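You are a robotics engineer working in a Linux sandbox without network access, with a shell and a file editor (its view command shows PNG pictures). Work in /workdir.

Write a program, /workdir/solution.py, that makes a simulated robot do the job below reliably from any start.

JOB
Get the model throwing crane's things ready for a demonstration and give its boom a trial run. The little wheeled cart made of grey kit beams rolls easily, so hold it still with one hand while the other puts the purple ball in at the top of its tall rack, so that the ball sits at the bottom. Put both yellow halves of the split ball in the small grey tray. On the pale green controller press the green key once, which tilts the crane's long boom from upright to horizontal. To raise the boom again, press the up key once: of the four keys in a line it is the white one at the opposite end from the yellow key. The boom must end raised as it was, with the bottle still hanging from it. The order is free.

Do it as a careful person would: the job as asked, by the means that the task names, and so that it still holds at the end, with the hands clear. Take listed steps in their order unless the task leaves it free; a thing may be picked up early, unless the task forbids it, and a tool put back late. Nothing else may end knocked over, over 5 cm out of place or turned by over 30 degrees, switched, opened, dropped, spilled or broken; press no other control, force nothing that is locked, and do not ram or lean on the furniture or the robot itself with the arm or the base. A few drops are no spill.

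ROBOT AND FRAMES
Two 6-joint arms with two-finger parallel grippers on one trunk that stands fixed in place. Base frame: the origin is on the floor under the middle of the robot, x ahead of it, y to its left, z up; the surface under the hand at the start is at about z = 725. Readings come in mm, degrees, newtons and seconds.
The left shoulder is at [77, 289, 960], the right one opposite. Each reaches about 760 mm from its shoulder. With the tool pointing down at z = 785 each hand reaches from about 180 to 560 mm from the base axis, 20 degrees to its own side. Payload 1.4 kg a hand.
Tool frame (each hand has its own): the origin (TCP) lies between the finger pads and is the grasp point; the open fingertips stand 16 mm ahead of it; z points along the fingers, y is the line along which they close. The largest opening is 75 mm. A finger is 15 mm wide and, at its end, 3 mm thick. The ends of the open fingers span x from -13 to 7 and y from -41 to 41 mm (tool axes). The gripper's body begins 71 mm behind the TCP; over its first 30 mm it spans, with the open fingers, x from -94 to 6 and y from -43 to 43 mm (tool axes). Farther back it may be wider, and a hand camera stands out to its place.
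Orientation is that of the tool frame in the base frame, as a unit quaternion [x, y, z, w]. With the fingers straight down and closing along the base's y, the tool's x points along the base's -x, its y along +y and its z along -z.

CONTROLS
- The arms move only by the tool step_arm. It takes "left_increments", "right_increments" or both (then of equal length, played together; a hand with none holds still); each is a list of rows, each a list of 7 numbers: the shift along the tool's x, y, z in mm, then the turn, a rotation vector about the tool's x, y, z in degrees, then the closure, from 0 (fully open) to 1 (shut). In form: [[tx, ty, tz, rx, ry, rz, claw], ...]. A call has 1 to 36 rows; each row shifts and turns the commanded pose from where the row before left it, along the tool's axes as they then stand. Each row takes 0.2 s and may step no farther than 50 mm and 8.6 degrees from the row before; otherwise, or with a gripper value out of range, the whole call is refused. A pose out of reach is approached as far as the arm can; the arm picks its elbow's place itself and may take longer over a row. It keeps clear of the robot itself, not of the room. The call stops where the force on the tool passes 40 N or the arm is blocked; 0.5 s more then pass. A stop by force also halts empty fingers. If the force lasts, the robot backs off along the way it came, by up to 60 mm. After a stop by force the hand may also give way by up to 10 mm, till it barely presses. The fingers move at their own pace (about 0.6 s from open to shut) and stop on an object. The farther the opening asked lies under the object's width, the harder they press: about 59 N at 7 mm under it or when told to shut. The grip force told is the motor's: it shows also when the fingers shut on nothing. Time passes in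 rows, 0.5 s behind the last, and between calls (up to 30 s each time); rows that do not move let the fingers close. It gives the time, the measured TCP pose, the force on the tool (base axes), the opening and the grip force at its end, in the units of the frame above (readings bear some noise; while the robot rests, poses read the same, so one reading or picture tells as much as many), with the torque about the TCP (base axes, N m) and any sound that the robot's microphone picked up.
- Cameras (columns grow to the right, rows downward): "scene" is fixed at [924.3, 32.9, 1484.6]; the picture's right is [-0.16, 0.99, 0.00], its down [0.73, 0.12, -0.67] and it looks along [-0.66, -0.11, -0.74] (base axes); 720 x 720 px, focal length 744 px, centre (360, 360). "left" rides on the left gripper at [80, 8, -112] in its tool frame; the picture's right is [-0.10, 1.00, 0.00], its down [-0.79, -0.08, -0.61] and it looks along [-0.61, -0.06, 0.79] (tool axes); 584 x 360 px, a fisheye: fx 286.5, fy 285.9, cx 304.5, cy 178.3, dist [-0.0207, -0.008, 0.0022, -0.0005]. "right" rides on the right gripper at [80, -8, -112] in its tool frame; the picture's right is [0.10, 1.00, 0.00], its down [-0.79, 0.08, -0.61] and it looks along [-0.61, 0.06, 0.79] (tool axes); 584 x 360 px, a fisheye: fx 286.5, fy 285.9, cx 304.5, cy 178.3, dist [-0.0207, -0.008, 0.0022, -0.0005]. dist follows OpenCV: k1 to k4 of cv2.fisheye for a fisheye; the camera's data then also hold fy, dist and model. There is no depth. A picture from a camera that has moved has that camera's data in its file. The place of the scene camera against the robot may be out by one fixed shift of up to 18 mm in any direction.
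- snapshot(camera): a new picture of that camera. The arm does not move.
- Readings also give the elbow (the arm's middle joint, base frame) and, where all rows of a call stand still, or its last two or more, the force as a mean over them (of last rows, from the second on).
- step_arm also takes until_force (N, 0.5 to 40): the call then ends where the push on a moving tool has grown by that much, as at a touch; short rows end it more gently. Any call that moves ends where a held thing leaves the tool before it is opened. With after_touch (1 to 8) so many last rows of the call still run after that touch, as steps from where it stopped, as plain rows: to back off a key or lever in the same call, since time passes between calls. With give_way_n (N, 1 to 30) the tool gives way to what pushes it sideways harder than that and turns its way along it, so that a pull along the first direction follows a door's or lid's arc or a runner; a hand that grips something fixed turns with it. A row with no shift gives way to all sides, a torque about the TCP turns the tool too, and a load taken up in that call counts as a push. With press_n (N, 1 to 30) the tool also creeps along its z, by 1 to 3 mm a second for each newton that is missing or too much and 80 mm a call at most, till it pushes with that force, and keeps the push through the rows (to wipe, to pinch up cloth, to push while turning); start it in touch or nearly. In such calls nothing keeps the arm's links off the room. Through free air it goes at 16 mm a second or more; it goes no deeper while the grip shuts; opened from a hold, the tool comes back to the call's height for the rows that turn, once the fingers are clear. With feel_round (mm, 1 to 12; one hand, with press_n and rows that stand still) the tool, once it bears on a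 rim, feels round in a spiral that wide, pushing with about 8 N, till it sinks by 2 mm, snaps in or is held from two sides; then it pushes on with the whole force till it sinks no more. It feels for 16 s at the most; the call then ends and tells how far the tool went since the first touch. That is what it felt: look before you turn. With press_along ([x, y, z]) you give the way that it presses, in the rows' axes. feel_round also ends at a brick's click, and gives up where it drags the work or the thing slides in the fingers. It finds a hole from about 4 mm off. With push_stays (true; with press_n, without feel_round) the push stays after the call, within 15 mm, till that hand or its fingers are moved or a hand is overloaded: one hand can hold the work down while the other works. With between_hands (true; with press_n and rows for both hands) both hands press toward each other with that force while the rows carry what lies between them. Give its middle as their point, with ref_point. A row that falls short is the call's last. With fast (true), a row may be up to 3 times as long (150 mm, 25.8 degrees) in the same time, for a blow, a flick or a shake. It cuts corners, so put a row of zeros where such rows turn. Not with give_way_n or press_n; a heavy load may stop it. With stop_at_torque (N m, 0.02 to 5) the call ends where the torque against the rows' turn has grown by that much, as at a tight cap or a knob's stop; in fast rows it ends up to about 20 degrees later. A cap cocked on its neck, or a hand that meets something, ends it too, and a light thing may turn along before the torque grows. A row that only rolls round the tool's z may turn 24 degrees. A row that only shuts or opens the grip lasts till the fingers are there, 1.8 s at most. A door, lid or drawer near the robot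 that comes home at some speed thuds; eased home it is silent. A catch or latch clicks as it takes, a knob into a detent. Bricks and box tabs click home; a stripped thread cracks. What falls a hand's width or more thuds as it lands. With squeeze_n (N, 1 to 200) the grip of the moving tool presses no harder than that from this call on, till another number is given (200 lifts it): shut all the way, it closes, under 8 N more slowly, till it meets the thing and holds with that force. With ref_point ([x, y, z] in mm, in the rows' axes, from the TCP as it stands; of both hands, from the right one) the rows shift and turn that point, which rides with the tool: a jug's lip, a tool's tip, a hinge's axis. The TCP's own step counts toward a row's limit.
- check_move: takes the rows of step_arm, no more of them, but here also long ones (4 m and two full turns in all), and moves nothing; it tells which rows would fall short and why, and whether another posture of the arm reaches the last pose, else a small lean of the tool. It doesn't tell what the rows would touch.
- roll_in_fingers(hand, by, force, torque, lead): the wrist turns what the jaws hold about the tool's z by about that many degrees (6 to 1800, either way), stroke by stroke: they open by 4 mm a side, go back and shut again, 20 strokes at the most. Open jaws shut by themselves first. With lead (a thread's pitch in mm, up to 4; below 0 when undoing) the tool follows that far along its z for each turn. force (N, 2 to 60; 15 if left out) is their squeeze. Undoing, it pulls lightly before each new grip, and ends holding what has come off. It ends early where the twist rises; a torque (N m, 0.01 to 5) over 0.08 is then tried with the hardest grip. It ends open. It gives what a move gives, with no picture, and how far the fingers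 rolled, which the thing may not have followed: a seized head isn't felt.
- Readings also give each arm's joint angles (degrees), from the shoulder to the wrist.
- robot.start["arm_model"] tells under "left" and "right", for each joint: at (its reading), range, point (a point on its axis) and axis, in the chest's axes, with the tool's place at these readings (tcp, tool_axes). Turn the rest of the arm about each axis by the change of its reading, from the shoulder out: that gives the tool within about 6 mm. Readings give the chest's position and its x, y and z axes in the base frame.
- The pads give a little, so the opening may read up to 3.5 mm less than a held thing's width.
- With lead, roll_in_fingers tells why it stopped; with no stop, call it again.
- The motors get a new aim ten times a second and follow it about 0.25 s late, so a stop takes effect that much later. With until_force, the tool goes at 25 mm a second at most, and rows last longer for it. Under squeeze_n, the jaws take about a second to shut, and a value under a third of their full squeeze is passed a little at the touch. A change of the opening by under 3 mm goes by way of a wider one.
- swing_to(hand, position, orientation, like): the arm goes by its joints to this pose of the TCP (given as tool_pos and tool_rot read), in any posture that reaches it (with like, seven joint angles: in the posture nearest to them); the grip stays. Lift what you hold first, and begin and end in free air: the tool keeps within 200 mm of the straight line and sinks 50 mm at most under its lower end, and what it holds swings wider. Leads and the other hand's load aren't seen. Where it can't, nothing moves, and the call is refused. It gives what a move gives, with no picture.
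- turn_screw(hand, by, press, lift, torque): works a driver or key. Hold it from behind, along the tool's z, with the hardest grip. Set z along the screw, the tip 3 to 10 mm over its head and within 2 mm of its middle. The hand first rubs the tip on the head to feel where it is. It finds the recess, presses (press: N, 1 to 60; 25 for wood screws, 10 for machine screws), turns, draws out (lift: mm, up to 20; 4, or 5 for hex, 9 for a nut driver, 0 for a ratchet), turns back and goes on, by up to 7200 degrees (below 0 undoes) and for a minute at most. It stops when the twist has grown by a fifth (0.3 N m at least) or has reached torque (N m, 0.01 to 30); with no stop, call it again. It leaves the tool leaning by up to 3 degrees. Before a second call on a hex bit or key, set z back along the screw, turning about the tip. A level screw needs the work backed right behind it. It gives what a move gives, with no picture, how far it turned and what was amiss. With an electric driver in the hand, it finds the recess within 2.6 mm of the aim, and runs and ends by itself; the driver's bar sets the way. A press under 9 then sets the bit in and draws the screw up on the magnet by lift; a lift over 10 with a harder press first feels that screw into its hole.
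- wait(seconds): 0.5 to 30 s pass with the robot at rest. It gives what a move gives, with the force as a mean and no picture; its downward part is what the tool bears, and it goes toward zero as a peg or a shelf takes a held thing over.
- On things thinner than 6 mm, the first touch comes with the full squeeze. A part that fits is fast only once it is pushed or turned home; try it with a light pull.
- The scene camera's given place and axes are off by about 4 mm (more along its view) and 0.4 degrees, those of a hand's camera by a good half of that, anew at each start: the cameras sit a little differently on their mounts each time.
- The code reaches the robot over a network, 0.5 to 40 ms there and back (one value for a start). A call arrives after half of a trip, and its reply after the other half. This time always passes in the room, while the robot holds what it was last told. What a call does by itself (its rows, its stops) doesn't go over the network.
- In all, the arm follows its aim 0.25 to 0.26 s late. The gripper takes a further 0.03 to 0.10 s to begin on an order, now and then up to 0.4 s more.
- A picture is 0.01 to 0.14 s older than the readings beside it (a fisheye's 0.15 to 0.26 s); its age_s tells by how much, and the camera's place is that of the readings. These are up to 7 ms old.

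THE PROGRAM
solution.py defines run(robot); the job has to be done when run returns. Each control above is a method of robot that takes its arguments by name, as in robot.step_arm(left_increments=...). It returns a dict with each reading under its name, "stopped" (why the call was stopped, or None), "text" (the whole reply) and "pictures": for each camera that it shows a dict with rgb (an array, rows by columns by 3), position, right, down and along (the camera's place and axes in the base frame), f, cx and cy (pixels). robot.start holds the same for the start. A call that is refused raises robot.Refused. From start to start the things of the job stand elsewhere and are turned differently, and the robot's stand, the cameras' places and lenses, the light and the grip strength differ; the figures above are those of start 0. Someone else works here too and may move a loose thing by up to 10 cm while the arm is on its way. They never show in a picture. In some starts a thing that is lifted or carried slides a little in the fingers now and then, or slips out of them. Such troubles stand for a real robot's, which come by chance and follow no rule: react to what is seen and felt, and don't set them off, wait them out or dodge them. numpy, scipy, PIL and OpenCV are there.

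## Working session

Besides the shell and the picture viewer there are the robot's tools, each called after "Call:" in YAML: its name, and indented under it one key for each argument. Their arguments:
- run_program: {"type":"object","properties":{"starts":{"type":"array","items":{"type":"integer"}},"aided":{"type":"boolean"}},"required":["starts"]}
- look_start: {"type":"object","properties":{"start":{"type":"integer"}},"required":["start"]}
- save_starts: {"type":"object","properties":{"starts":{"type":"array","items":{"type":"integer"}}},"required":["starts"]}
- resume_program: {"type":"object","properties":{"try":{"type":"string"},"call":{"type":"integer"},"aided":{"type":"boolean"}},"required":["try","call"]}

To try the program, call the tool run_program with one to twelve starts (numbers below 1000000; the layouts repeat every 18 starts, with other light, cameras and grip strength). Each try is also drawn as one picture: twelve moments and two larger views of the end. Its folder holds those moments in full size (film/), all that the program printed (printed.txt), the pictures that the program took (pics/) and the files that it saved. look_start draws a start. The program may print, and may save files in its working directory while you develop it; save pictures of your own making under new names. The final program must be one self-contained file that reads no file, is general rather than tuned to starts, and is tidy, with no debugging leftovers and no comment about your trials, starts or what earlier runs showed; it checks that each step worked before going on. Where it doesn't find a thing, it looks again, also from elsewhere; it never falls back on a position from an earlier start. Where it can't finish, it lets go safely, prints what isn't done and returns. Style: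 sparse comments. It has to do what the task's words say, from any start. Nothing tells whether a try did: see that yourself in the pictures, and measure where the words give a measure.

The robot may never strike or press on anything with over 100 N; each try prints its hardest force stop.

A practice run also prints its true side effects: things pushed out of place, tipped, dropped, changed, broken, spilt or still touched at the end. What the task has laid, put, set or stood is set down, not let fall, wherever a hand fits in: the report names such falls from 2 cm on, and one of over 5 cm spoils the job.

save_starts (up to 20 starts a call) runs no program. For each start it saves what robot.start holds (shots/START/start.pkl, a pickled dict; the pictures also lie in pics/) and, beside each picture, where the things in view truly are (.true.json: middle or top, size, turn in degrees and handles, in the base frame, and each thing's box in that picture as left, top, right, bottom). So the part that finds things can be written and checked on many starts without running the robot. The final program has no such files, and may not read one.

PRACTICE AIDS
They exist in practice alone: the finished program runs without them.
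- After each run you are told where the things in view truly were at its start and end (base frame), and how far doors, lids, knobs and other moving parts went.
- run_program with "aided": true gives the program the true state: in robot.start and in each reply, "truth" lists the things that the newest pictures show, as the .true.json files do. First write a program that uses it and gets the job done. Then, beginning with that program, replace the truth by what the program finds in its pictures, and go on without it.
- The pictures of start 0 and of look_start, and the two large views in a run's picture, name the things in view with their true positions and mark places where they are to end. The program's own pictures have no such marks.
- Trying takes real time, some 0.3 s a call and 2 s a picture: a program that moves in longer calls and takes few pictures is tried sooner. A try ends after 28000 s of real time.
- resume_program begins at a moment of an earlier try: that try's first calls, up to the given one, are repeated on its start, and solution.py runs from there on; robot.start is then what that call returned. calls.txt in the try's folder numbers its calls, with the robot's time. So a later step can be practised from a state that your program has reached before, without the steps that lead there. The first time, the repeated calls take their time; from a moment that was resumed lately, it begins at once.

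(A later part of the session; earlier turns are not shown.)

```bash
cd /workdir; cat dev/src/f_job.py
```

```text
# ---------------------------------------------------------------- the job

SQUEEZE = 15
TRIES = 6
HOVER = 11.0
STROKES = [(1.5, 24), (4, 28), (-1, 28), (1.5, 34)]


def pick(cell, arm, thing, plan):
    target = RoundTarget(thing)
    arm.grip(72)
    arm.arrive(plan, target)
    arm.close_in(plan, target, (0.62, 0.33, 0))
    arm.grip(0, SQUEEZE)
    print("   gripped", arm.opening)  # DEV
    if not 45 < arm.opening < 56:
        raise Trouble(f"the fingers did not close on the {thing.name}")
    arm.load, arm.picked = thing, Plan(0, plan.above, plan.goal.shifted(target.offset), plan.posture)
    cell.halves = [half for half in cell.halves if half is not thing]
    cell.ball = None if cell.ball is thing else cell.ball
    arm.back_out()
    if not arm.holds():
        raise Trouble(f"the {thing.name} slipped")


def pick_half(cell):
    """Picks the half that is easiest to get into the tray, with the arm that does that best."""
    ways = []
    for half, arm in itertools.product(cell.halves, cell.arms):
        plan = plan_pick(cell, arm, half)
        ways.append((plan.cost + (plan.cost < 40 and plan_stow(cell, arm, half, plan.goal).cost), arm, half, plan))
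    _, arm, half, plan = min(ways, key=lambda way: way[0])
    pick(cell, arm, half, plan)
    return arm


def stow(cell, arm):
    half, tray = arm.load, cell.places[TRAY]
    plan = plan_stow(cell, arm, half, arm.picked.goal)
    target = ModelTarget(TRAY, tray, tray.inverse()(plan.goal(half.in_tool)))
    arm.arrive(plan, target)
    arm.close_in(plan, target, (0.45, 0))
    arm.let_go(60)
    arm.back_out()
    seen = [target.pose.inverse()(h.centre) for h in find_rounds(arm.look(), GOLD, [half.opens]) if in_tray(target.pose, h.centre)]
    print("   stowed", seen)  # DEV
    seen = [at for at in seen if np.linalg.norm(at - target.point) < 25]
    if not seen:
        raise Trouble("the half is not seen in the tray")
    cell.stowed.append(seen[0])


def clear_halves(cell):
    for _ in range(3):
        cell.survey("tray", "halves")
        if len(cell.stowed) == 2:
            return
        arm = cell.carrier("half") or pick_half(cell)
        stow(cell, arm)
        arm.park()
    raise Trouble("a half is still outside the tray")


def hold_cart(cell, arm):
    """Pinches the rack's corner post, centred so that the fingers do not roll the cart."""
    plan, target = plan_hold(cell, arm), ModelTarget(CART, cell.places[CART], POST)
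    arm.grip(38)
    arm.arrive(plan, target)
    arm.close_in(plan, target, (0.62, 0.33, 0), within=1.5)
    arm.grip(0, 10)
    print("   holding", arm.opening)  # DEV
    if not 5 < arm.opening < 18:
        raise Trouble("the fingers did not close on the cart's post")


def load_ball(cell):
    holder, arm = cell.arms
    cell.survey("cart", "ball")
    if cell.racked:
        return
    if not arm.load:
        pick(cell, arm, cell.ball, plan_pick(cell, arm, cell.ball))
    hold_cart(cell, holder)
    plan, target = plan_drop(cell, arm), ModelTarget(CART, cell.places[CART], MOUTH)
    arm.arrive(plan, target)
    arm.close_in(plan, target, (0.4, 0))
    arm.let_go(62)
    cell.wait(1.5)
    arm.back_out()
    cell.racked = in_rack(arm.look(), target.pose)
    if not cell.racked:
        raise Trouble("the ball is not seen at the bottom of the rack")


def press(cell, arm, key, outwards, depth):
    """One stroke on a key, aimed so far outwards of its middle."""
    plan, target = plan_press(cell, arm, key), ModelTarget(CONTROLLER, cell.places[CONTROLLER], key)
    arm.grip(0, 40)
    arm.arrive(plan, target)
    stroke, ahead = Stroke(arm, plan.goal.shifted(target.offset)), unit(plan.goal.R[:, 2] * [1, 1, 0])
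    hover = plan.goal.shifted(target.offset + outwards * ahead - HOVER * stroke.way)
    # The joints stick, so a miss is mended by making the whole approach again.
    for _ in range(6):
        arm.way_out, *approach = stroke.poses(hover, 55 * (np.r_[0, eased(14)] - 1))
        arm.glide(arm.way_out)
        arm.play(approach, rest=1)
        if cell.clicked:
            break
        arm.aim_anew(target)
        miss = plan.goal(FINGERTIP) + target.offset + outwards * ahead - arm.pose(FINGERTIP)
        gap = miss[2] / stroke.way[2]
        aside = miss - gap * stroke.way
        print("   hover", round(gap, 1), round(aside @ ahead, 1), round(np.linalg.norm(aside), 1))  # DEV
        if abs(aside @ ahead) < 1.3 and np.linalg.norm(aside) < 4 and gap < HOVER + 5:
            arm.play(stroke.poses(hover, np.linspace(0, gap + depth, min(36, int((gap + depth) / 1.3)) + 1)[1:]))
            break
        hover = hover.shifted(aside + (gap - HOVER) * stroke.way)
    arm.back_out()


def watch_display(cell, arm, wanted):
    """Reads the display till it shows the wanted word, for as long as the boom may take; returns the last word read."""
    word = None
    for _ in range(3):
        cell.wait(4)
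        view = cell.scene()
        word = read_display(view, CONTROLLER.stand(view, cell.places[CONTROLLER])[0])
        if word is None:
            target = ModelTarget(CONTROLLER, cell.places[CONTROLLER], GREEN_KEY)
            arm.arrive(plan_press(cell, arm, GREEN_KEY), target)
            word = read_display(arm.look(), target.pose)
        print("   display", word)  # DEV
        if word == wanted:
            break
    return word


def try_boom(cell):
    arm = cell.left
    for key, word in ((GREEN_KEY, "LEVEL"), (UP_KEY, "UP")):
        if word in cell.reached:
            continue
        if not cell.clicked:
            cell.survey("controller")
            press(cell, arm, key, *STROKES[cell.misses % len(STROKES)])
        shown = watch_display(cell, arm, word)
        # A key that has clicked is pressed again only if the display says that it did not take.
        if shown != word and (shown or not cell.clicked):
            cell.clicked, cell.misses = False, cell.misses + 1
            raise Trouble(f"the display does not show {word}")
        cell.reached.append(word)
        cell.clicked = False
        cell.wait(3)


def tidy(cell):
    """Frees the hands, except of what they still carry, and takes them clear of the bench."""
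    for arm in cell.arms[::-1]:
        if arm.load and not arm.holds():
            arm.load = None
        if not arm.load and arm.claw == 1 and arm.opening > 4:
            arm.grip(min(72, arm.opening + 26))
        arm.park()


def put_back(cell):
    """Sets what a hand still carries down where it was picked up."""
    for arm in cell.arms:
        if arm.load:
            arm.travel(arm.picked.posture)
            arm.way_out = arm.picked.above
            arm.move(arm.picked.goal.shifted(25 * UP), within=3)
            arm.move(arm.picked.goal, within=2)
            arm.let_go(68)
    tidy(cell)


def succeeds(cell, step):
    try:
        step(cell)
        return True
    except (Trouble, cell.robot.Refused) as trouble:
        print(f"{step.__name__}: {trouble}")
        return False


def attempt(cell, step):
    for _ in range(TRIES):
        done = succeeds(cell, step)
        any(succeeds(cell, tidy) for _ in range(3))
        if done:
            return True
    any(succeeds(cell, put_back) for _ in range(3))
    return False


def run(robot):
    cell = Cell(robot)
    steps = {clear_halves: "the halves are not both in the tray", load_ball: "the ball is not in the cart's rack",
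             try_boom: "the boom has not been lowered and raised"}
    # The second round finds each thing done, or does it again.
    for _ in range(2):
        undone = [lack for step, lack in steps.items() if not attempt(cell, step)]
    print("Not done: " + "; ".join(undone) if undone else "All done.")
```

```bash
cd /workdir; cat dev/src/c_arm.py
```

```text
# ---------------------------------------------------------------- arms

JOINTS = [0, 1, 3, 4, 5, 6]
SOFTNESS = np.array([1, 1, 1, 2, 0, 0])
FINGERTIP = np.array([0.0, 0.0, 16.0])
# Spheres (x, y, z, radius) in the tool frame; a finger's y counts from its pad.
FINGER = np.array([(-3, 1, 11, 5), (3, 1, 11, 5), (2, 2, -2, 5), (-13, 2, 0, 5), (1, 4, -16, 7), (-24, 4, -14, 7),
                   (-2, 8, -36, 10), (-38, 7, -31, 9), (-54, 10, -48, 11), (-6, 13, -62, 14), (-38, 13, -62, 14),
                   (-66, 13, -64, 13), (-85, 12, -69, 12)], float)
FINGER_CORNERS = np.array([(8, -1, 17), (8, 4, 17), (-9, -1, 17), (-9, 4, 17), (8, -1, -70), (8, 27, -57), (8, 27, -70),
                           (-94, -1, -62), (-94, 25, -62)], float)
PALM = np.array([(x, y, -85, 18) for x in (-10, -43, -76) for y in (-34, 0, 34)]
                + [(-43, 0, z, 32) for z in (-115, -145, -175)]
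                + [(x, 0, -123, 11) for x in (5, 30, 55)] + [(84, 0, -123, 22)], float)
# Edges of the open left gripper that its camera sees; the right one is its mirror image.
GRIPPER_EDGES = [
    [(7, 39.3, 12.2), (7, 44.8, -14), (7, 59.2, -48.5), (7, 60, -69.1), (7, 31.7, -69.4)],
    [(7, -40.2, 12), (7, -44.3, -11.9), (7, -62.2, -55.1), (7, -62, -62.2), (7, -41.9, -62.2)],
    [(-7.9, 37.5, 13.2), (-38.8, 37.5, -34.5)], [(-5.4, -37.5, 14.5), (-48.1, -37.5, -45.6)],
    [(7, 25.2, -63.9), (7, 1.9, -65), (7, 2.5, -76.6)],
    [(7, -22.7, -77.8), (7, 23.7, -77.9)], [(7, -22.2, -81), (7, 24, -81)]]


def find_mount(view, tool, side):
    """Where the camera truly sits in the tool frame, from the open gripper's edges in its picture."""
    ends = np.array([pair for line in GRIPPER_EDGES for pair in zip(line, line[1:])]) * [1, 1 if side == "left" else -1, 1]
    points = tool(np.linspace(ends[:, 0], ends[:, 1], 14))
    across = unit(view.project(points[2:]) - view.project(points[:-2]))[..., ::-1] * [1, -1]
    grey, shift = np.log(view.rgb.astype(np.float32).mean(2) + 10), np.zeros(3)
    for sigma, step, count in ((1.6, 0.7, 12), (1.0, 0.2, 5)):
        slopes = np.dstack(np.gradient(blur(grey, sigma))[::-1])

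        def fit(shifts):
            found = view.sample(slopes, points[1:-1] - shifts[:, None, None])
            return np.tanh(np.abs((found * across).sum(-1)) / 0.03).mean((1, 2))

        shifts = shift + step * np.array(list(itertools.product(range(-count, count + 1), repeat=3)))
        scores = np.concatenate([fit(part) for part in np.array_split(shifts, 25)]) - 5e-4 * (shifts ** 2).sum(1)
        shift = shifts[np.argmax(scores)]
    return tool.inverse() @ view.pose.shifted(shift)


class Kinematics:
    """One arm's chain, for whole batches of postures."""

    def __init__(self, start, side):
        model = start["arm_model"][side]
        chest = Pose(start["chest position"], np.array(start["chest axes"]).T)
        self.rest = np.array(model["at"])[JOINTS]
        self.limits = np.array(model["range"])[JOINTS]
        self.points = chest(np.array(model["point"])[JOINTS])
        self.axes = unit(np.array(model["axis"])[JOINTS] @ chest.R.T)
        self.tool = chest @ Pose(model["tcp"], Rotation.from_matrix(np.array(model["tool_axes"]).T).as_matrix())
        _, shoulder, elbow, wrist, motor, _ = self.points
        centre = self.tool([-43, 0, -167])
        self.links = [(1, np.linspace(shoulder, elbow, 4)[1:], 42), (2, np.linspace(elbow, wrist, 7)[1:], 40),
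                      (3, np.linspace(wrist, centre, 3)[1:2], 38),
                      (3, centre + np.outer([36, 64], unit(motor - centre)), 36)]

    def chain(self, q):
        R, t, frames = np.tile(np.eye(3), (len(q), 1, 1)), np.zeros((len(q), 3)), []
        for i in range(6):
            step = turn(np.outer(q[:, i] - self.rest[i], self.axes[i]))
            t = t + np.einsum("nij,nj->ni", R, self.points[i] - step @ self.points[i])
            R = R @ step
            frames.append((R, t))
        return frames, R @ self.tool.p + t, R @ self.tool.R

    def solve(self, p, R, seed):
        """Postures for tool poses, and how far (degrees) each is from a joint's end; -1 if out of reach."""
        q = np.array(np.broadcast_to(seed, (len(p), 6)), float)
        for _ in range(25):
            frames, at, axes = self.chain(q)
            error = np.hstack([p - at, 200 * np.radians(rotvec(R @ axes.transpose(0, 2, 1)))])
            spins = np.stack([F @ a for (F, _), a in zip(frames, self.axes)], 1)
            pivots = np.stack([F @ c + t for (F, t), c in zip(frames, self.points)], 1)
            J = np.concatenate([np.cross(spins, at[:, None] - pivots), 200 * spins], 2)
            step = np.degrees(np.linalg.solve(J @ J.transpose(0, 2, 1) + 25 * np.eye(6), J @ error[..., None]))[..., 0]
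            q = np.clip(q + step / np.maximum(1, np.abs(step).max(1, keepdims=True) / 20), *self.limits.T)
        return q, np.where(np.linalg.norm(error, axis=1) < 1, self.slack(q), -1)

    def slack(self, q):
        room = np.minimum(q - self.limits[:, 0], self.limits[:, 1] - q)
        return (room - [0, 0, 0, 0, 8, 0]).min(-1)

    def spheres(self, q, opening, load=None):
        frames, p, R = self.chain(q)
        hand = [PALM] + [(FINGER + [0, opening / 2, 0, 0]) * [1, side, 1, 1] for side in (-1, 1)]
        hand = np.vstack(hand if load is None else hand + [np.r_[load.in_tool, RADIUS]])
        centres, radii = [hand[:, :3] @ R.transpose(0, 2, 1) + p[:, None]], [hand[:, 3]]
        for link, points, radius in self.links:
            F, t = frames[link]
            centres.append(points @ F.transpose(0, 2, 1) + t[:, None])
            radii.append(np.full(len(points), radius))
        return np.concatenate(centres, 1), np.concatenate(radii)


class Plan:
    """A stand-off pose with its posture, and the goal that is approached from there."""

    def __init__(self, cost, above, goal, posture):
        self.cost, self.above, self.goal, self.posture = cost, above, goal, posture


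class Stroke:
    """A fingertip's way down along which the soft joints yield, so that pressing on neither slides nor bounces it."""

    def __init__(self, arm, pose):
        self.kin = arm.kin
        self.posture = arm.kin.solve(pose.p[None], pose.R[None], arm.joints)[0]
        _, p, R = arm.kin.chain(self.posture + np.vstack([np.zeros(6), 0.1 * np.eye(6)]))
        tips = p + R @ FINGERTIP
        J = (tips[1:] - tips[0]) / 0.1
        self.rates = -J[:, 2] * SOFTNESS / np.linalg.norm(J[:, 2] * SOFTNESS @ J)
        self.way = self.rates @ J

    def poses(self, start, lengths):
        _, p, R = self.kin.chain(self.posture + np.outer([0, *lengths], self.rates))
        origin = start @ Pose(p[0], R[0]).inverse()
        return [origin @ Pose(a, b) for a, b in zip(p[1:], R[1:])]


class Arm:
    def __init__(self, cell, side):
        self.cell, self.side = cell, side
        self.kin = Kinematics(cell.robot.start, side)
        self.command = self.pose
        self.mount = find_mount(View(cell.robot.start["pictures"][side]), self.pose, side)
        self.claw = 0.0
        self.load = self.picked = self.way_out = None
        self.misfit = np.zeros(3)

    def read(self, name):
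        return self.cell.readings[f"{self.side}_{name}"]

    @property
    def pose(self):
        return Pose(self.read("tool_pos"), Rotation.from_quat(self.read("tool_rot")).as_matrix())

    @property
    def joints(self):
        return np.array(self.read("joint angles"))[JOINTS]

    @property
    def opening(self):
        return self.read("gripper_width")

    def heading_to(self, point):
        return bearing(point - self.kin.points[0])

    def outline(self):
        """The arm as obstacles for the other one."""
        frames, p, R = self.kin.chain(self.joints[None])
        tool = Pose(p[0], R[0])
        elbow, wrist, motor = (frames[i][0][0] @ self.kin.points[i] + frames[i][1][0] for i in (2, 3, 4))
        y = self.opening / 2
        return [Box.rod(self.kin.points[0], elbow, 50), Box.rod(elbow, wrist, 50),
                Box.rod(wrist, tool([-43, 0, -110]), 45), Box.rod(motor, motor, 62),
                Box(tool, (-94, -y - 27, -100), (7, y + 27, -50), 5), Box(tool, (-65, -y - 15, -50), (7, y + 15, -15), 5),
                Box(tool, (-35, -y - 5, -15), (7, y + 5, 16), 5), Box.rod(tool([0, 0, -123]), tool([84, 0, -123]), 25)]

    def clearance(self, q, obstacles, opening=None):
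        centres, radii = self.kin.spheres(q, self.opening if opening is None else opening, self.load)
        return np.stack([(box.distance(centres) - radii).min(1) for box in obstacles], 1)

    def choose(self, options, obstacles, opening, touched=(), loaded=True):
        """The best of several (cost, stand-off, goal) by reach and room; only the goal may be close to what is touched."""
        poses = [pose for option in options for pose in option[1:]]
        p = np.array([pose.p for pose in poses])
        q, slack = self.kin.solve(p, np.array([pose.R for pose in poses]), self.kin.rest)
        centres, radii = self.kin.spheres(q, opening, self.load if loaded else None)
        # At the goal the aim is true at the fingertips, and less so the farther back a part lies.
        wanted = np.minimum(30, 2 + 0.15 * np.linalg.norm(centres - p[:, None], axis=2))
        wanted[::2] = 40
        lack = np.stack([np.maximum(0, 1 - (box.distance(centres) - radii) / wanted).max(1)
                         for box in [*touched, *obstacles]], 1)
        lack[1::2, :len(touched)] = 0
        cost = (8 * lack ** 2 + 30 * np.maximum(0, lack - 1)).sum(1)
        cost += 4 * np.maximum(0, 1 - slack / 18) ** 2 + 1e3 * (slack < 3) + (np.maximum(0, 68 - q[:, 2]) / 14) ** 3
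        cost = cost.reshape(-1, 2).max(1) + [option[0] for option in options]
        best = int(np.argmin(cost))
        self.why = (lack[2 * best:2 * best + 2], [*touched, *obstacles], q[2 * best:2 * best + 2])  # DEV
        return Plan(cost[best], *options[best][1:], q[2 * best])

    def route(self, goal, obstacles, wanted=50.0):
        """A short joint path to a posture that keeps its distance from the obstacles."""
        start = self.joints
        s = np.linspace(0, 1, 25)[:, None]
        straight = start + s * (goal - start)
        bends = np.hstack([np.sin(np.pi * s), np.sin(2 * np.pi * s)])
        ends = np.minimum(self.clearance(straight[[0, -1]], obstacles), wanted)
        fade = np.minimum(1, 5 * s)
        needed = np.minimum(ends[0] + (wanted - ends[0]) * fade, ends[1] + (wanted - ends[1]) * fade[::-1])

        def rate(shapes):
            paths = straight + bends @ shapes
            room = self.clearance(paths.reshape(-1, 6), obstacles).reshape(len(paths), len(s), -1)
            cost = (np.maximum(0, needed - room) ** 2).sum((1, 2)) * 0.2
            cost += (np.maximum(0, 5 - self.kin.slack(paths[:, 1:-1])) ** 2).sum(1) * 5
            cost += np.linalg.norm(np.diff(paths, axis=1) * [2, 2, 1.5, 1, 1, 0.5], axis=2).sum(1)
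            return cost, paths, (room - np.minimum(ends.min(0), 4)).min((1, 2)), (needed - room).max((1, 2))

        random = np.random.default_rng(0)
        best, spread = np.zeros((2, 6)), np.array([[14, 18, 18, 22, 22, 25], [7, 9, 9, 11, 11, 12.0]])
        _, paths, safe, short = rate(best[None])
        pick = 0
        for _ in range(0 if short[0] < 4 else 9):
            shapes = np.concatenate([best[None], best + spread * random.standard_normal((70, 2, 6))])
            cost, paths, safe, short = rate(shapes)
            pick = int(np.argmin(cost))
            best, spread = shapes[pick], spread * 0.72
        if safe[pick] < -6:
            raise Trouble("no clear way there")
        return paths[pick]

    def play(self, poses, stride=28.0, rest=0, **options):
        """Commands the tool through the poses, then lets it rest for some rows."""
        rows, at = [], self.command
        for pose in poses:
            shift, spin = pose.p - at.p, rotvec(at.R.T @ pose.R)
            n = int(max(1, np.ceil(np.linalg.norm(shift) / stride), np.ceil(np.linalg.norm(spin) / 7)))
            for _ in range(n):
                rows.append([*map(float, shift / n @ at.R), *map(float, spin / n), self.claw])
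                at = Pose(at.p + shift / n, at.R @ turn(spin / n))
        rows += [[0.0] * 6 + [self.claw]] * rest
        for i in range(0, len(rows), 36):
            stopped = self.cell.step(**{f"{self.side}_increments": rows[i:i + 36]}, **options)
            if stopped or "out of reach" in self.cell.readings["text"]:
                self.cell.wait(1)
                self.command = self.pose
                raise Trouble(f"the {self.side} arm stopped short: {stopped or 'out of reach'}")
        self.command = at

    def glide(self, goal, stride=11.0):
        """Goes straight to a pose, easing in and out, since the arm swings past an abrupt stop."""
        start, spin = self.command, rotvec(self.command.R.T @ goal.R)
        n = int(max(np.linalg.norm(goal.p - start.p) / stride, np.linalg.norm(spin) / 4)) + 3
        self.play([Pose(start.p + s * (goal.p - start.p), start.R @ turn(s * spin)) for s in eased(n)], rest=1)

    def move(self, goal, within):
        """Goes to a pose and takes out the lag of the soft joints."""
        self.glide(goal.shifted(np.clip(self.command.p - self.pose.p, -8, 8)))
        for _ in range(4):
            miss = goal.p - self.pose.p
            if np.linalg.norm(miss) < within or np.linalg.norm(self.command.p + miss - goal.p) > 22:
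                break
            self.glide(self.command.shifted(miss))

    def travel(self, posture):
        self.back_out()
        if np.abs(posture - self.joints).max() < 3:
            return
        path = self.route(posture, self.cell.obstacles(self))
        _, p, R = self.kin.chain(path)
        pace = np.maximum(np.linalg.norm(np.diff(p, axis=0), axis=1) / 26,
                          np.linalg.norm(rotvec(R[:-1].transpose(0, 2, 1) @ R[1:]), axis=1) / 6.5)
        pace = np.r_[0, np.cumsum(pace + 1e-6)]
        n = int(np.ceil(pace[-1])) + 2
        marks = np.r_[0.4, np.arange(1, n - 1), n - 1.4, n - 1] / (n - 1) * pace[-1]
        _, p, R = self.kin.chain(np.stack([np.interp(marks, pace, joint) for joint in path.T], 1))
        self.play([Pose(a, b) for a, b in zip(p, R)], stride=40, rest=3)

    def arrive(self, plan, target):
        """Goes to the stand-off and makes sure that the target is still where the plan has it."""
        if plan.cost > 40:
            raise Trouble(f"the {self.side} hand cannot get at the {target.name}")
        self.travel(plan.posture)
        for _ in range(3):
            offset = target.sight(self.look())
            # A large offset is the cameras' disagreement only if it comes again after a new survey.
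            if np.linalg.norm(offset[:2]) > 28 and np.linalg.norm(offset - self.misfit) > 14:
                self.misfit = offset
                raise Trouble(f"the {target.name} is not where it was")
            if np.linalg.norm(plan.above.p + offset - self.pose.p) < 16:
                break
            self.move(plan.above.shifted(offset), within=6)

    def aim_anew(self, target):
        before = target.offset
        if np.linalg.norm(target.sight(self.look()) - before) > 16:
            raise Trouble(f"the {target.name} has shifted")

    def close_in(self, plan, target, stages, within=2.0):
        """Nears the goal in stages, each a share of the stand-off, and aims anew between them."""
        for i, stage in enumerate(stages):
            if i:
                self.aim_anew(target)
            self.way_out = plan.above.shifted(target.offset)
            self.move(plan.goal.shifted(target.offset + stage * (plan.above.p - plan.goal.p)), within)
        self.cell.recentre(target.offset)

    def back_out(self):
        pose, self.way_out = self.way_out, None
        if pose is not None:
            self.glide(pose, stride=16)

    def park(self):
        sign = 1 if self.side == "left" else -1
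        options = []
        for x, y, heading in itertools.product((200, 230, 260), (170, 200, 230), (-20, 0, 20)):
            pose = Pose([x, sign * y, 1015], aim(heading, 18, 0))
            options.append(((abs(x - 230) + abs(y - 230) + abs(heading)) / 200, pose, pose))
        self.travel(self.choose(options, self.cell.obstacles(self, but=["arm"]), 75).posture)

    def grip(self, opening, squeeze=None):
        self.claw = float(np.clip(1 - opening / 75, 0, 1))
        self.play([], rest=3, **({} if squeeze is None else {"squeeze_n": squeeze}))

    def holds(self):
        return self.opening > 40

    def let_go(self, opening):
        self.grip(opening)
        self.load = None

    def look(self):
        """A picture from the hand's camera, without the hand itself and what it holds."""
        view = View(self.cell.robot.snapshot(camera=self.side)["pictures"][self.side])
        view.pose = self.pose @ self.mount
        for side in (-1, 1):
            view.hide(self.pose((FINGER_CORNERS + [0, self.opening / 2, 0]) * [1, side, 1]))
        view.hide(self.pose(list(itertools.product((5, -94), (-48, 48), (-68, -110)))))
        if self.load:
            view.hide_ball(self.pose(self.load.in_tool), RADIUS + 6)
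        return view


class RoundTarget:
    """The ball or a half as a hand's camera sees it; offset is how far that is from where it was planned for."""

    def __init__(self, thing):
        self.thing, self.name, self.planned, self.offset = thing, thing.name, thing.centre, np.zeros(3)

    def sight(self, view):
        found = find_rounds(view, self.thing.colour, [self.thing.opens], [self.planned + self.offset])
        offsets = [seen.centre - self.planned for seen in found]
        if not offsets:
            raise Trouble(f"the hand does not see the {self.name}")
        self.offset = min(offsets, key=lambda offset: np.linalg.norm(offset - self.offset))
        print("     sight", self.name, self.offset)  # DEV
        return self.offset


class ModelTarget:
    """The same for a point on the cart, the tray or the controller."""

    def __init__(self, model, pose, point):
        self.model, self.name, self.point, self.offset = model, model.name, point, np.zeros(3)
        self.planned = self.pose = pose

    def sight(self, view):
        if self.model is TRAY:
            view.free[ndimage.binary_dilation(coloured(view, GOLD), iterations=3)] = 0
        pose, match = self.model.fit(view, self.pose, (4, 2.5, 2, 1.3, 1.3))
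        for farther in (0, 22, -22):
            if match < self.model.sure + 0.1:
                guess = self.pose.shifted(farther * unit(self.pose(self.point) - view.pose.p))
                pose, match = max((pose, match), self.model.track(view, guess), key=lambda fit: fit[1])
        if match < 0.65 * self.model.sure or abs(wrap(pose.yaw - self.planned.yaw)) > 12:
            raise Trouble(f"the hand does not see the {self.name} where it was")
        self.pose, self.offset = pose, pose(self.point) - self.planned(self.point)
        print("     sight", self.name, round(match, 2), self.offset, rotvec(pose.R @ self.planned.R.T))  # DEV
        return self.offset
```

```bash
cd /workdir; cat dev/src/a_geom.py dev/src/e_opts.py dev/src/b_wround.py
```

```text
"""Loads the ball cart, clears the split ball into the tray and gives the crane's boom a trial run.

Lengths are in mm and angles in degrees. The scene camera gives the rough layout; every grasp and
key press is then aimed with the hand's own camera, since the arm's readings are a few degrees off.
"""
import itertools

import cv2
import numpy as np
from scipy import ndimage
from scipy.optimize import least_squares
from scipy.spatial.transform import Rotation

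TABLE = 725.0
RADIUS = 26.0
UP = np.array([0.0, 0.0, 1.0])


class Trouble(Exception):
    """A step did not work."""


# ---------------------------------------------------------------- geometry

def unit(v):
    v = np.asarray(v, float)
    return v / np.linalg.norm(v, axis=-1, keepdims=True)


def turn(rotvec):
    return Rotation.from_rotvec(rotvec, degrees=True).as_matrix()


def rotvec(matrix):
    return Rotation.from_matrix(matrix).as_rotvec(degrees=True)


def bearing(v):
    return float(np.degrees(np.arctan2(v[1], v[0])))


def wrap(angle, period=360.0):
    return (angle + period / 2) % period - period / 2


def eased(count):
    """Shares of a way that start and end slowly."""
    return (1 - np.cos(np.pi * (np.arange(1, count + 1) / count) ** 0.85)) / 2


def aim(heading, tilt, roll):
    """Tool axes: fingers down, tilted towards the heading, then rolled about themselves."""
    return turn([0, 0, heading]) @ turn([0, -tilt, 0]) @ np.diag([-1.0, 1, -1]) @ turn([0, 0, roll])


class Pose:
    def __init__(self, p, R=None):
        self.p = np.array(p, float)
        self.R = np.eye(3) if R is None else np.array(R, float)

    @classmethod
    def flat(cls, x, y, yaw):
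        return cls([x, y, TABLE], turn([0, 0, yaw]))

    @property
    def yaw(self):
        return bearing(self.R[:, 0])

    def __call__(self, points):
        return np.asarray(points, float) @ self.R.T + self.p

    def __matmul__(self, other):
        return Pose(self(other.p), self.R @ other.R)

    def inverse(self):
        return Pose(-self.p @ self.R, self.R.T)

    def shifted(self, by):
        return Pose(self.p + by, self.R)


class Box:
    """An obstacle: a box in a frame, grown by a margin."""

    def __init__(self, frame, low, high, margin=0.0):
        low, high = np.array(low, float), np.array(high, float)
        self.pose = frame @ Pose((low + high) / 2)
        self.half = (high - low) / 2
        self.margin = margin

    @classmethod
    def rod(cls, a, b, radius):
        along = np.asarray(b, float) - a
        frame = Pose(a, Rotation.align_vectors([along + 1e-9], [UP])[0].as_matrix())
        return cls(frame, (0, 0, 0), (0, 0, np.linalg.norm(along)), radius)

    def distance(self, points):
        d = np.abs((points - self.pose.p) @ self.pose.R) - self.half
        outside = np.maximum(d, 0)
        inside = np.minimum(np.maximum(np.maximum(d[..., 0], d[..., 1]), d[..., 2]), 0)
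        return np.sqrt(np.einsum("...i,...i->...", outside, outside)) + inside - self.margin



# ---------------------------------------------------------------- ways to reach things

POST, POST_IN_TOOL = np.array([-54.5, -30.5, 78.0]), np.array([-3.0, 0.0, 4.0])
MOUTH = np.array([0.0, 0.0, 197.0])


def option(cost, R, point, in_tool, back):
    """Puts a point of the tool on a point of the room, coming from a stand-off."""
    goal = Pose(point - R @ in_tool, R)
    return cost, goal.shifted(back), goal


def plan_pick(cell, arm, thing):
    options, ahead = [], arm.heading_to(thing.centre)
    if thing.opens:
        ways = itertools.product(range(-120, 121, 8), range(-10, 51, 5), range(-20, 21, 10))
    else:
        ways = itertools.product(range(-90, 41, 13), range(0, 46, 9), range(-120, 121, 15))
    for heading, tilt, roll in ways:
        R = aim(ahead + heading, tilt, roll)
        if abs(R[2, 1]) < (0.2 if thing.opens >= 0 else 0.05):
            cost = abs(tilt - 8) * (0.08 if thing.opens < 0 else 0.02) + 30 * R[2, 1] ** 2
            options.append(option(cost, R, thing.centre, thing.in_tool, 30 * UP - 55 * R[:, 2]))
    return arm.choose(options, cell.obstacles(arm, but=[thing, BENCH]), 72, cell.boxes(thing) + [BENCH])


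def plan_stow(cell, arm, half, picked):
    """Where in the tray the half goes, leaning little from how it lay when it was picked."""
    options, tray = [], cell.places[TRAY]
    for heading, tilt, roll in itertools.product(range(-120, 121, 10), range(-5, 46, 5), (-20, 0, 20)):
        R = aim(arm.heading_to(tray.p) + heading, tilt, roll)
        lean = np.degrees(np.arccos(np.clip(R[2] @ picked.R[2], -1, 1)))
        for slot in np.array([(x, 0, 6.0 if half.opens < 0 else 31.0) for x in (-31, 31)]):
            crowding = sum(max(0, 56 - np.linalg.norm((slot - at)[:2])) for at in cell.stowed)
            cost = 0.02 * abs(tilt - 5) + 30 * R[2, 1] ** 2 + (max(0, lean - 12) / 15) ** 2 + 0.3 * crowding
            options.append(option(cost, R, tray(slot), half.in_tool, 75 * UP - 10 * R[:, 2]))
    return arm.choose(options, cell.obstacles(arm, but=[half, BENCH]), 60, [BENCH], loaded=False)


def plan_hold(cell, arm):
    options, cart = [], cell.places[CART]
    for skew, tilt in itertools.product(range(0, 61, 5), range(50, 76, 5)):
        R = aim(cart.yaw + skew, tilt, 0)
        options.append(option(0.03 * skew + 0.05 * abs(tilt - 65), R, cart(POST), POST_IN_TOOL, -80 * R[:, 2]))
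    return arm.choose(options, cell.obstacles(arm, but=[CART]), 36, cell.boxes(CART))


def plan_drop(cell, arm):
    options, mouth = [], cell.places[CART](MOUTH)
    for heading, tilt, roll in itertools.product(range(-60, 61, 15), range(0, 41, 8), range(-90, 91, 15)):
        R = aim(arm.heading_to(mouth) + heading, tilt, roll)
        if abs(R[2, 1]) < 0.3 and (tilt or not heading):
            options.append(option(0.02 * tilt + 2 * abs(R[2, 1]), R, mouth, arm.load.in_tool, 65 * UP))
    return arm.choose(options, cell.obstacles(arm), 62)


def plan_press(cell, arm, key):
    """The shut fingers lean so that the camera beside them sees the keys and the display."""
    options, controller = [], cell.places[CONTROLLER]
    for heading, tilt in itertools.product(range(-25, 26, 5), range(25, 66, 3)):
        R = aim(arm.heading_to(controller(key)) + heading, tilt, 90)
        options.append(option(0.03 * tilt, R, controller(key), FINGERTIP, 65 * UP - 20 * R[:, 2]))
    return arm.choose(options, cell.obstacles(arm, but=[CONTROLLER]), 0, cell.boxes(CONTROLLER))


PURPLE, GOLD = (112, 148, 70), (14, 33, 140)


class Round:
    """The ball (opens 0) or a half of the split one that opens up (1) or down (-1)."""

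    def __init__(self, centre, opens, support):
        self.centre, self.opens, self.support = centre, opens, support
        self.name, self.colour = ("half", GOLD) if opens else ("ball", PURPLE)
        self.in_tool = np.array([2.0, 0, 16] if opens < 0 else [-6.0, 0, 1])

    @property
    def middle(self):
        return self.centre - 0.35 * RADIUS * self.opens * UP


def coloured(view, colour):
    """The pixels of a colour, given as lowest hue, highest hue and least saturation."""
    hue, saturation, value = cv2.split(cv2.cvtColor(blur(view.rgb, 0.7), cv2.COLOR_RGB2HSV))
    chroma = saturation.astype(np.float32) * value * ((hue >= colour[0]) & (hue <= colour[1]))
    least = np.maximum(255 * 14, 0.25 * cv2.dilate(chroma, np.ones((41, 41))))
    sure = ((saturation > colour[2]) & (chroma > least)).astype(np.uint8)
    edge = chroma > 0.45 * cv2.dilate(chroma, np.ones((5, 5)))
    mask = cv2.erode(sure, np.ones((3, 3))) | (cv2.dilate(sure, np.ones((3, 3))) & edge)
    return ndimage.binary_fill_holes(mask) & (view.free > 0)


def fit_round(view, outline, start, opens, spread):
    """Fits a ball (opens is zero) or a half that opens that way to an outline; returns its centre and support."""
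    rays, eye = view.rays(outline), view.pose.p
    pixel = np.linalg.norm(start - eye) / view.focal[0]

    def miss(x):
        towards, axis = x[:3] - eye, turn([x[3], x[4], 0]) @ opens
        nearest = rays * (rays @ towards)[:, None] - towards
        on_rim = np.linalg.norm(rays * (towards @ axis / (rays @ axis + 1e-9))[:, None] - towards, axis=1)
        gap = np.linalg.norm(nearest, axis=1)
        return (gap - RADIUS * np.where(nearest @ axis > 0, gap / on_rim, 1)) / pixel + 0.5

    x = first = np.r_[start, 0, 0]
    for scale in (4, 1.5, 0.8):
        def cost(x):
            return np.r_[np.sqrt(40 / len(rays)) * scale * np.arctan(miss(x) / scale), (x - first) / spread]
        x = least_squares(cost, x, x_scale=[1, 1, 1, 3, 3], max_nfev=15).x
    girth = 5.6 * RADIUS * view.focal[0] / np.linalg.norm(x[:3] - eye)
    return x[:3], (np.abs(miss(x)) < 1.3).sum() / girth


def outlines(view, mask):
    contours = cv2.findContours(mask.astype(np.uint8), cv2.RETR_EXTERNAL, cv2.CHAIN_APPROX_NONE)[0]
    points = np.vstack([np.zeros((0, 2), int)] + [c[:, 0] for c in contours if len(c) > 20])
    inner = cv2.erode(view.free, np.ones((5, 5)), borderValue=0)
    return points[inner[points[:, 1], points[:, 0]] > 0]


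def find_rounds(view, colour, ways, expected=()):
    """The balls or half balls of a colour on the bench, best first."""
    mask = coloured(view, colour)
    depth, points, found = ndimage.distance_transform_edt(mask), outlines(view, mask), []
    starts = [(centre, opens) for centre in expected for opens in ways]
    for (row, column), opens in itertools.product(peaks(depth, 12, 15), ways):
        start = view.at_height([column, row], TABLE + RADIUS * (0.3 if opens < 0 else 1))
        size = RADIUS * view.focal[0] / np.linalg.norm(start - view.pose.p)
        if view.rays([column, row])[2] < -0.2 and depth[row, column] > 0.3 * size:
            starts.append((np.r_[start[:2], TABLE + RADIUS * (opens >= 0)], opens))
    for start, opens in starts:
        size = RADIUS * view.focal[0] / np.linalg.norm(start - view.pose.p)
        near = points[np.linalg.norm(points - view.project(start + 0.3 * RADIUS * (opens < 0) * UP), axis=1) < 1.8 * size]
        if len(near) > 1.5 * size:
            centre, support = fit_round(view, near, start, opens * UP, (60, 60, 1 if view.dist is None else 8, 3.5, 3.5))
            found.append((support - 0.1 * (opens < 0) - 0.1 * (abs(centre[2] - start[2]) / 15) ** 2, centre, opens))
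    kept = []
    for support, centre, opens in sorted(found, key=lambda f: -f[0]):
        ray = unit(centre - 0.35 * RADIUS * opens * UP - view.pose.p)
        apart = all(np.linalg.norm(np.cross(ray, other.middle - view.pose.p)) > 0.8 * RADIUS for other in kept)
        if support > 0.35 and apart and np.abs(centre[:2] - [520, 0]).max() < 520:
            kept.append(Round(centre, opens, support))
    return kept
```

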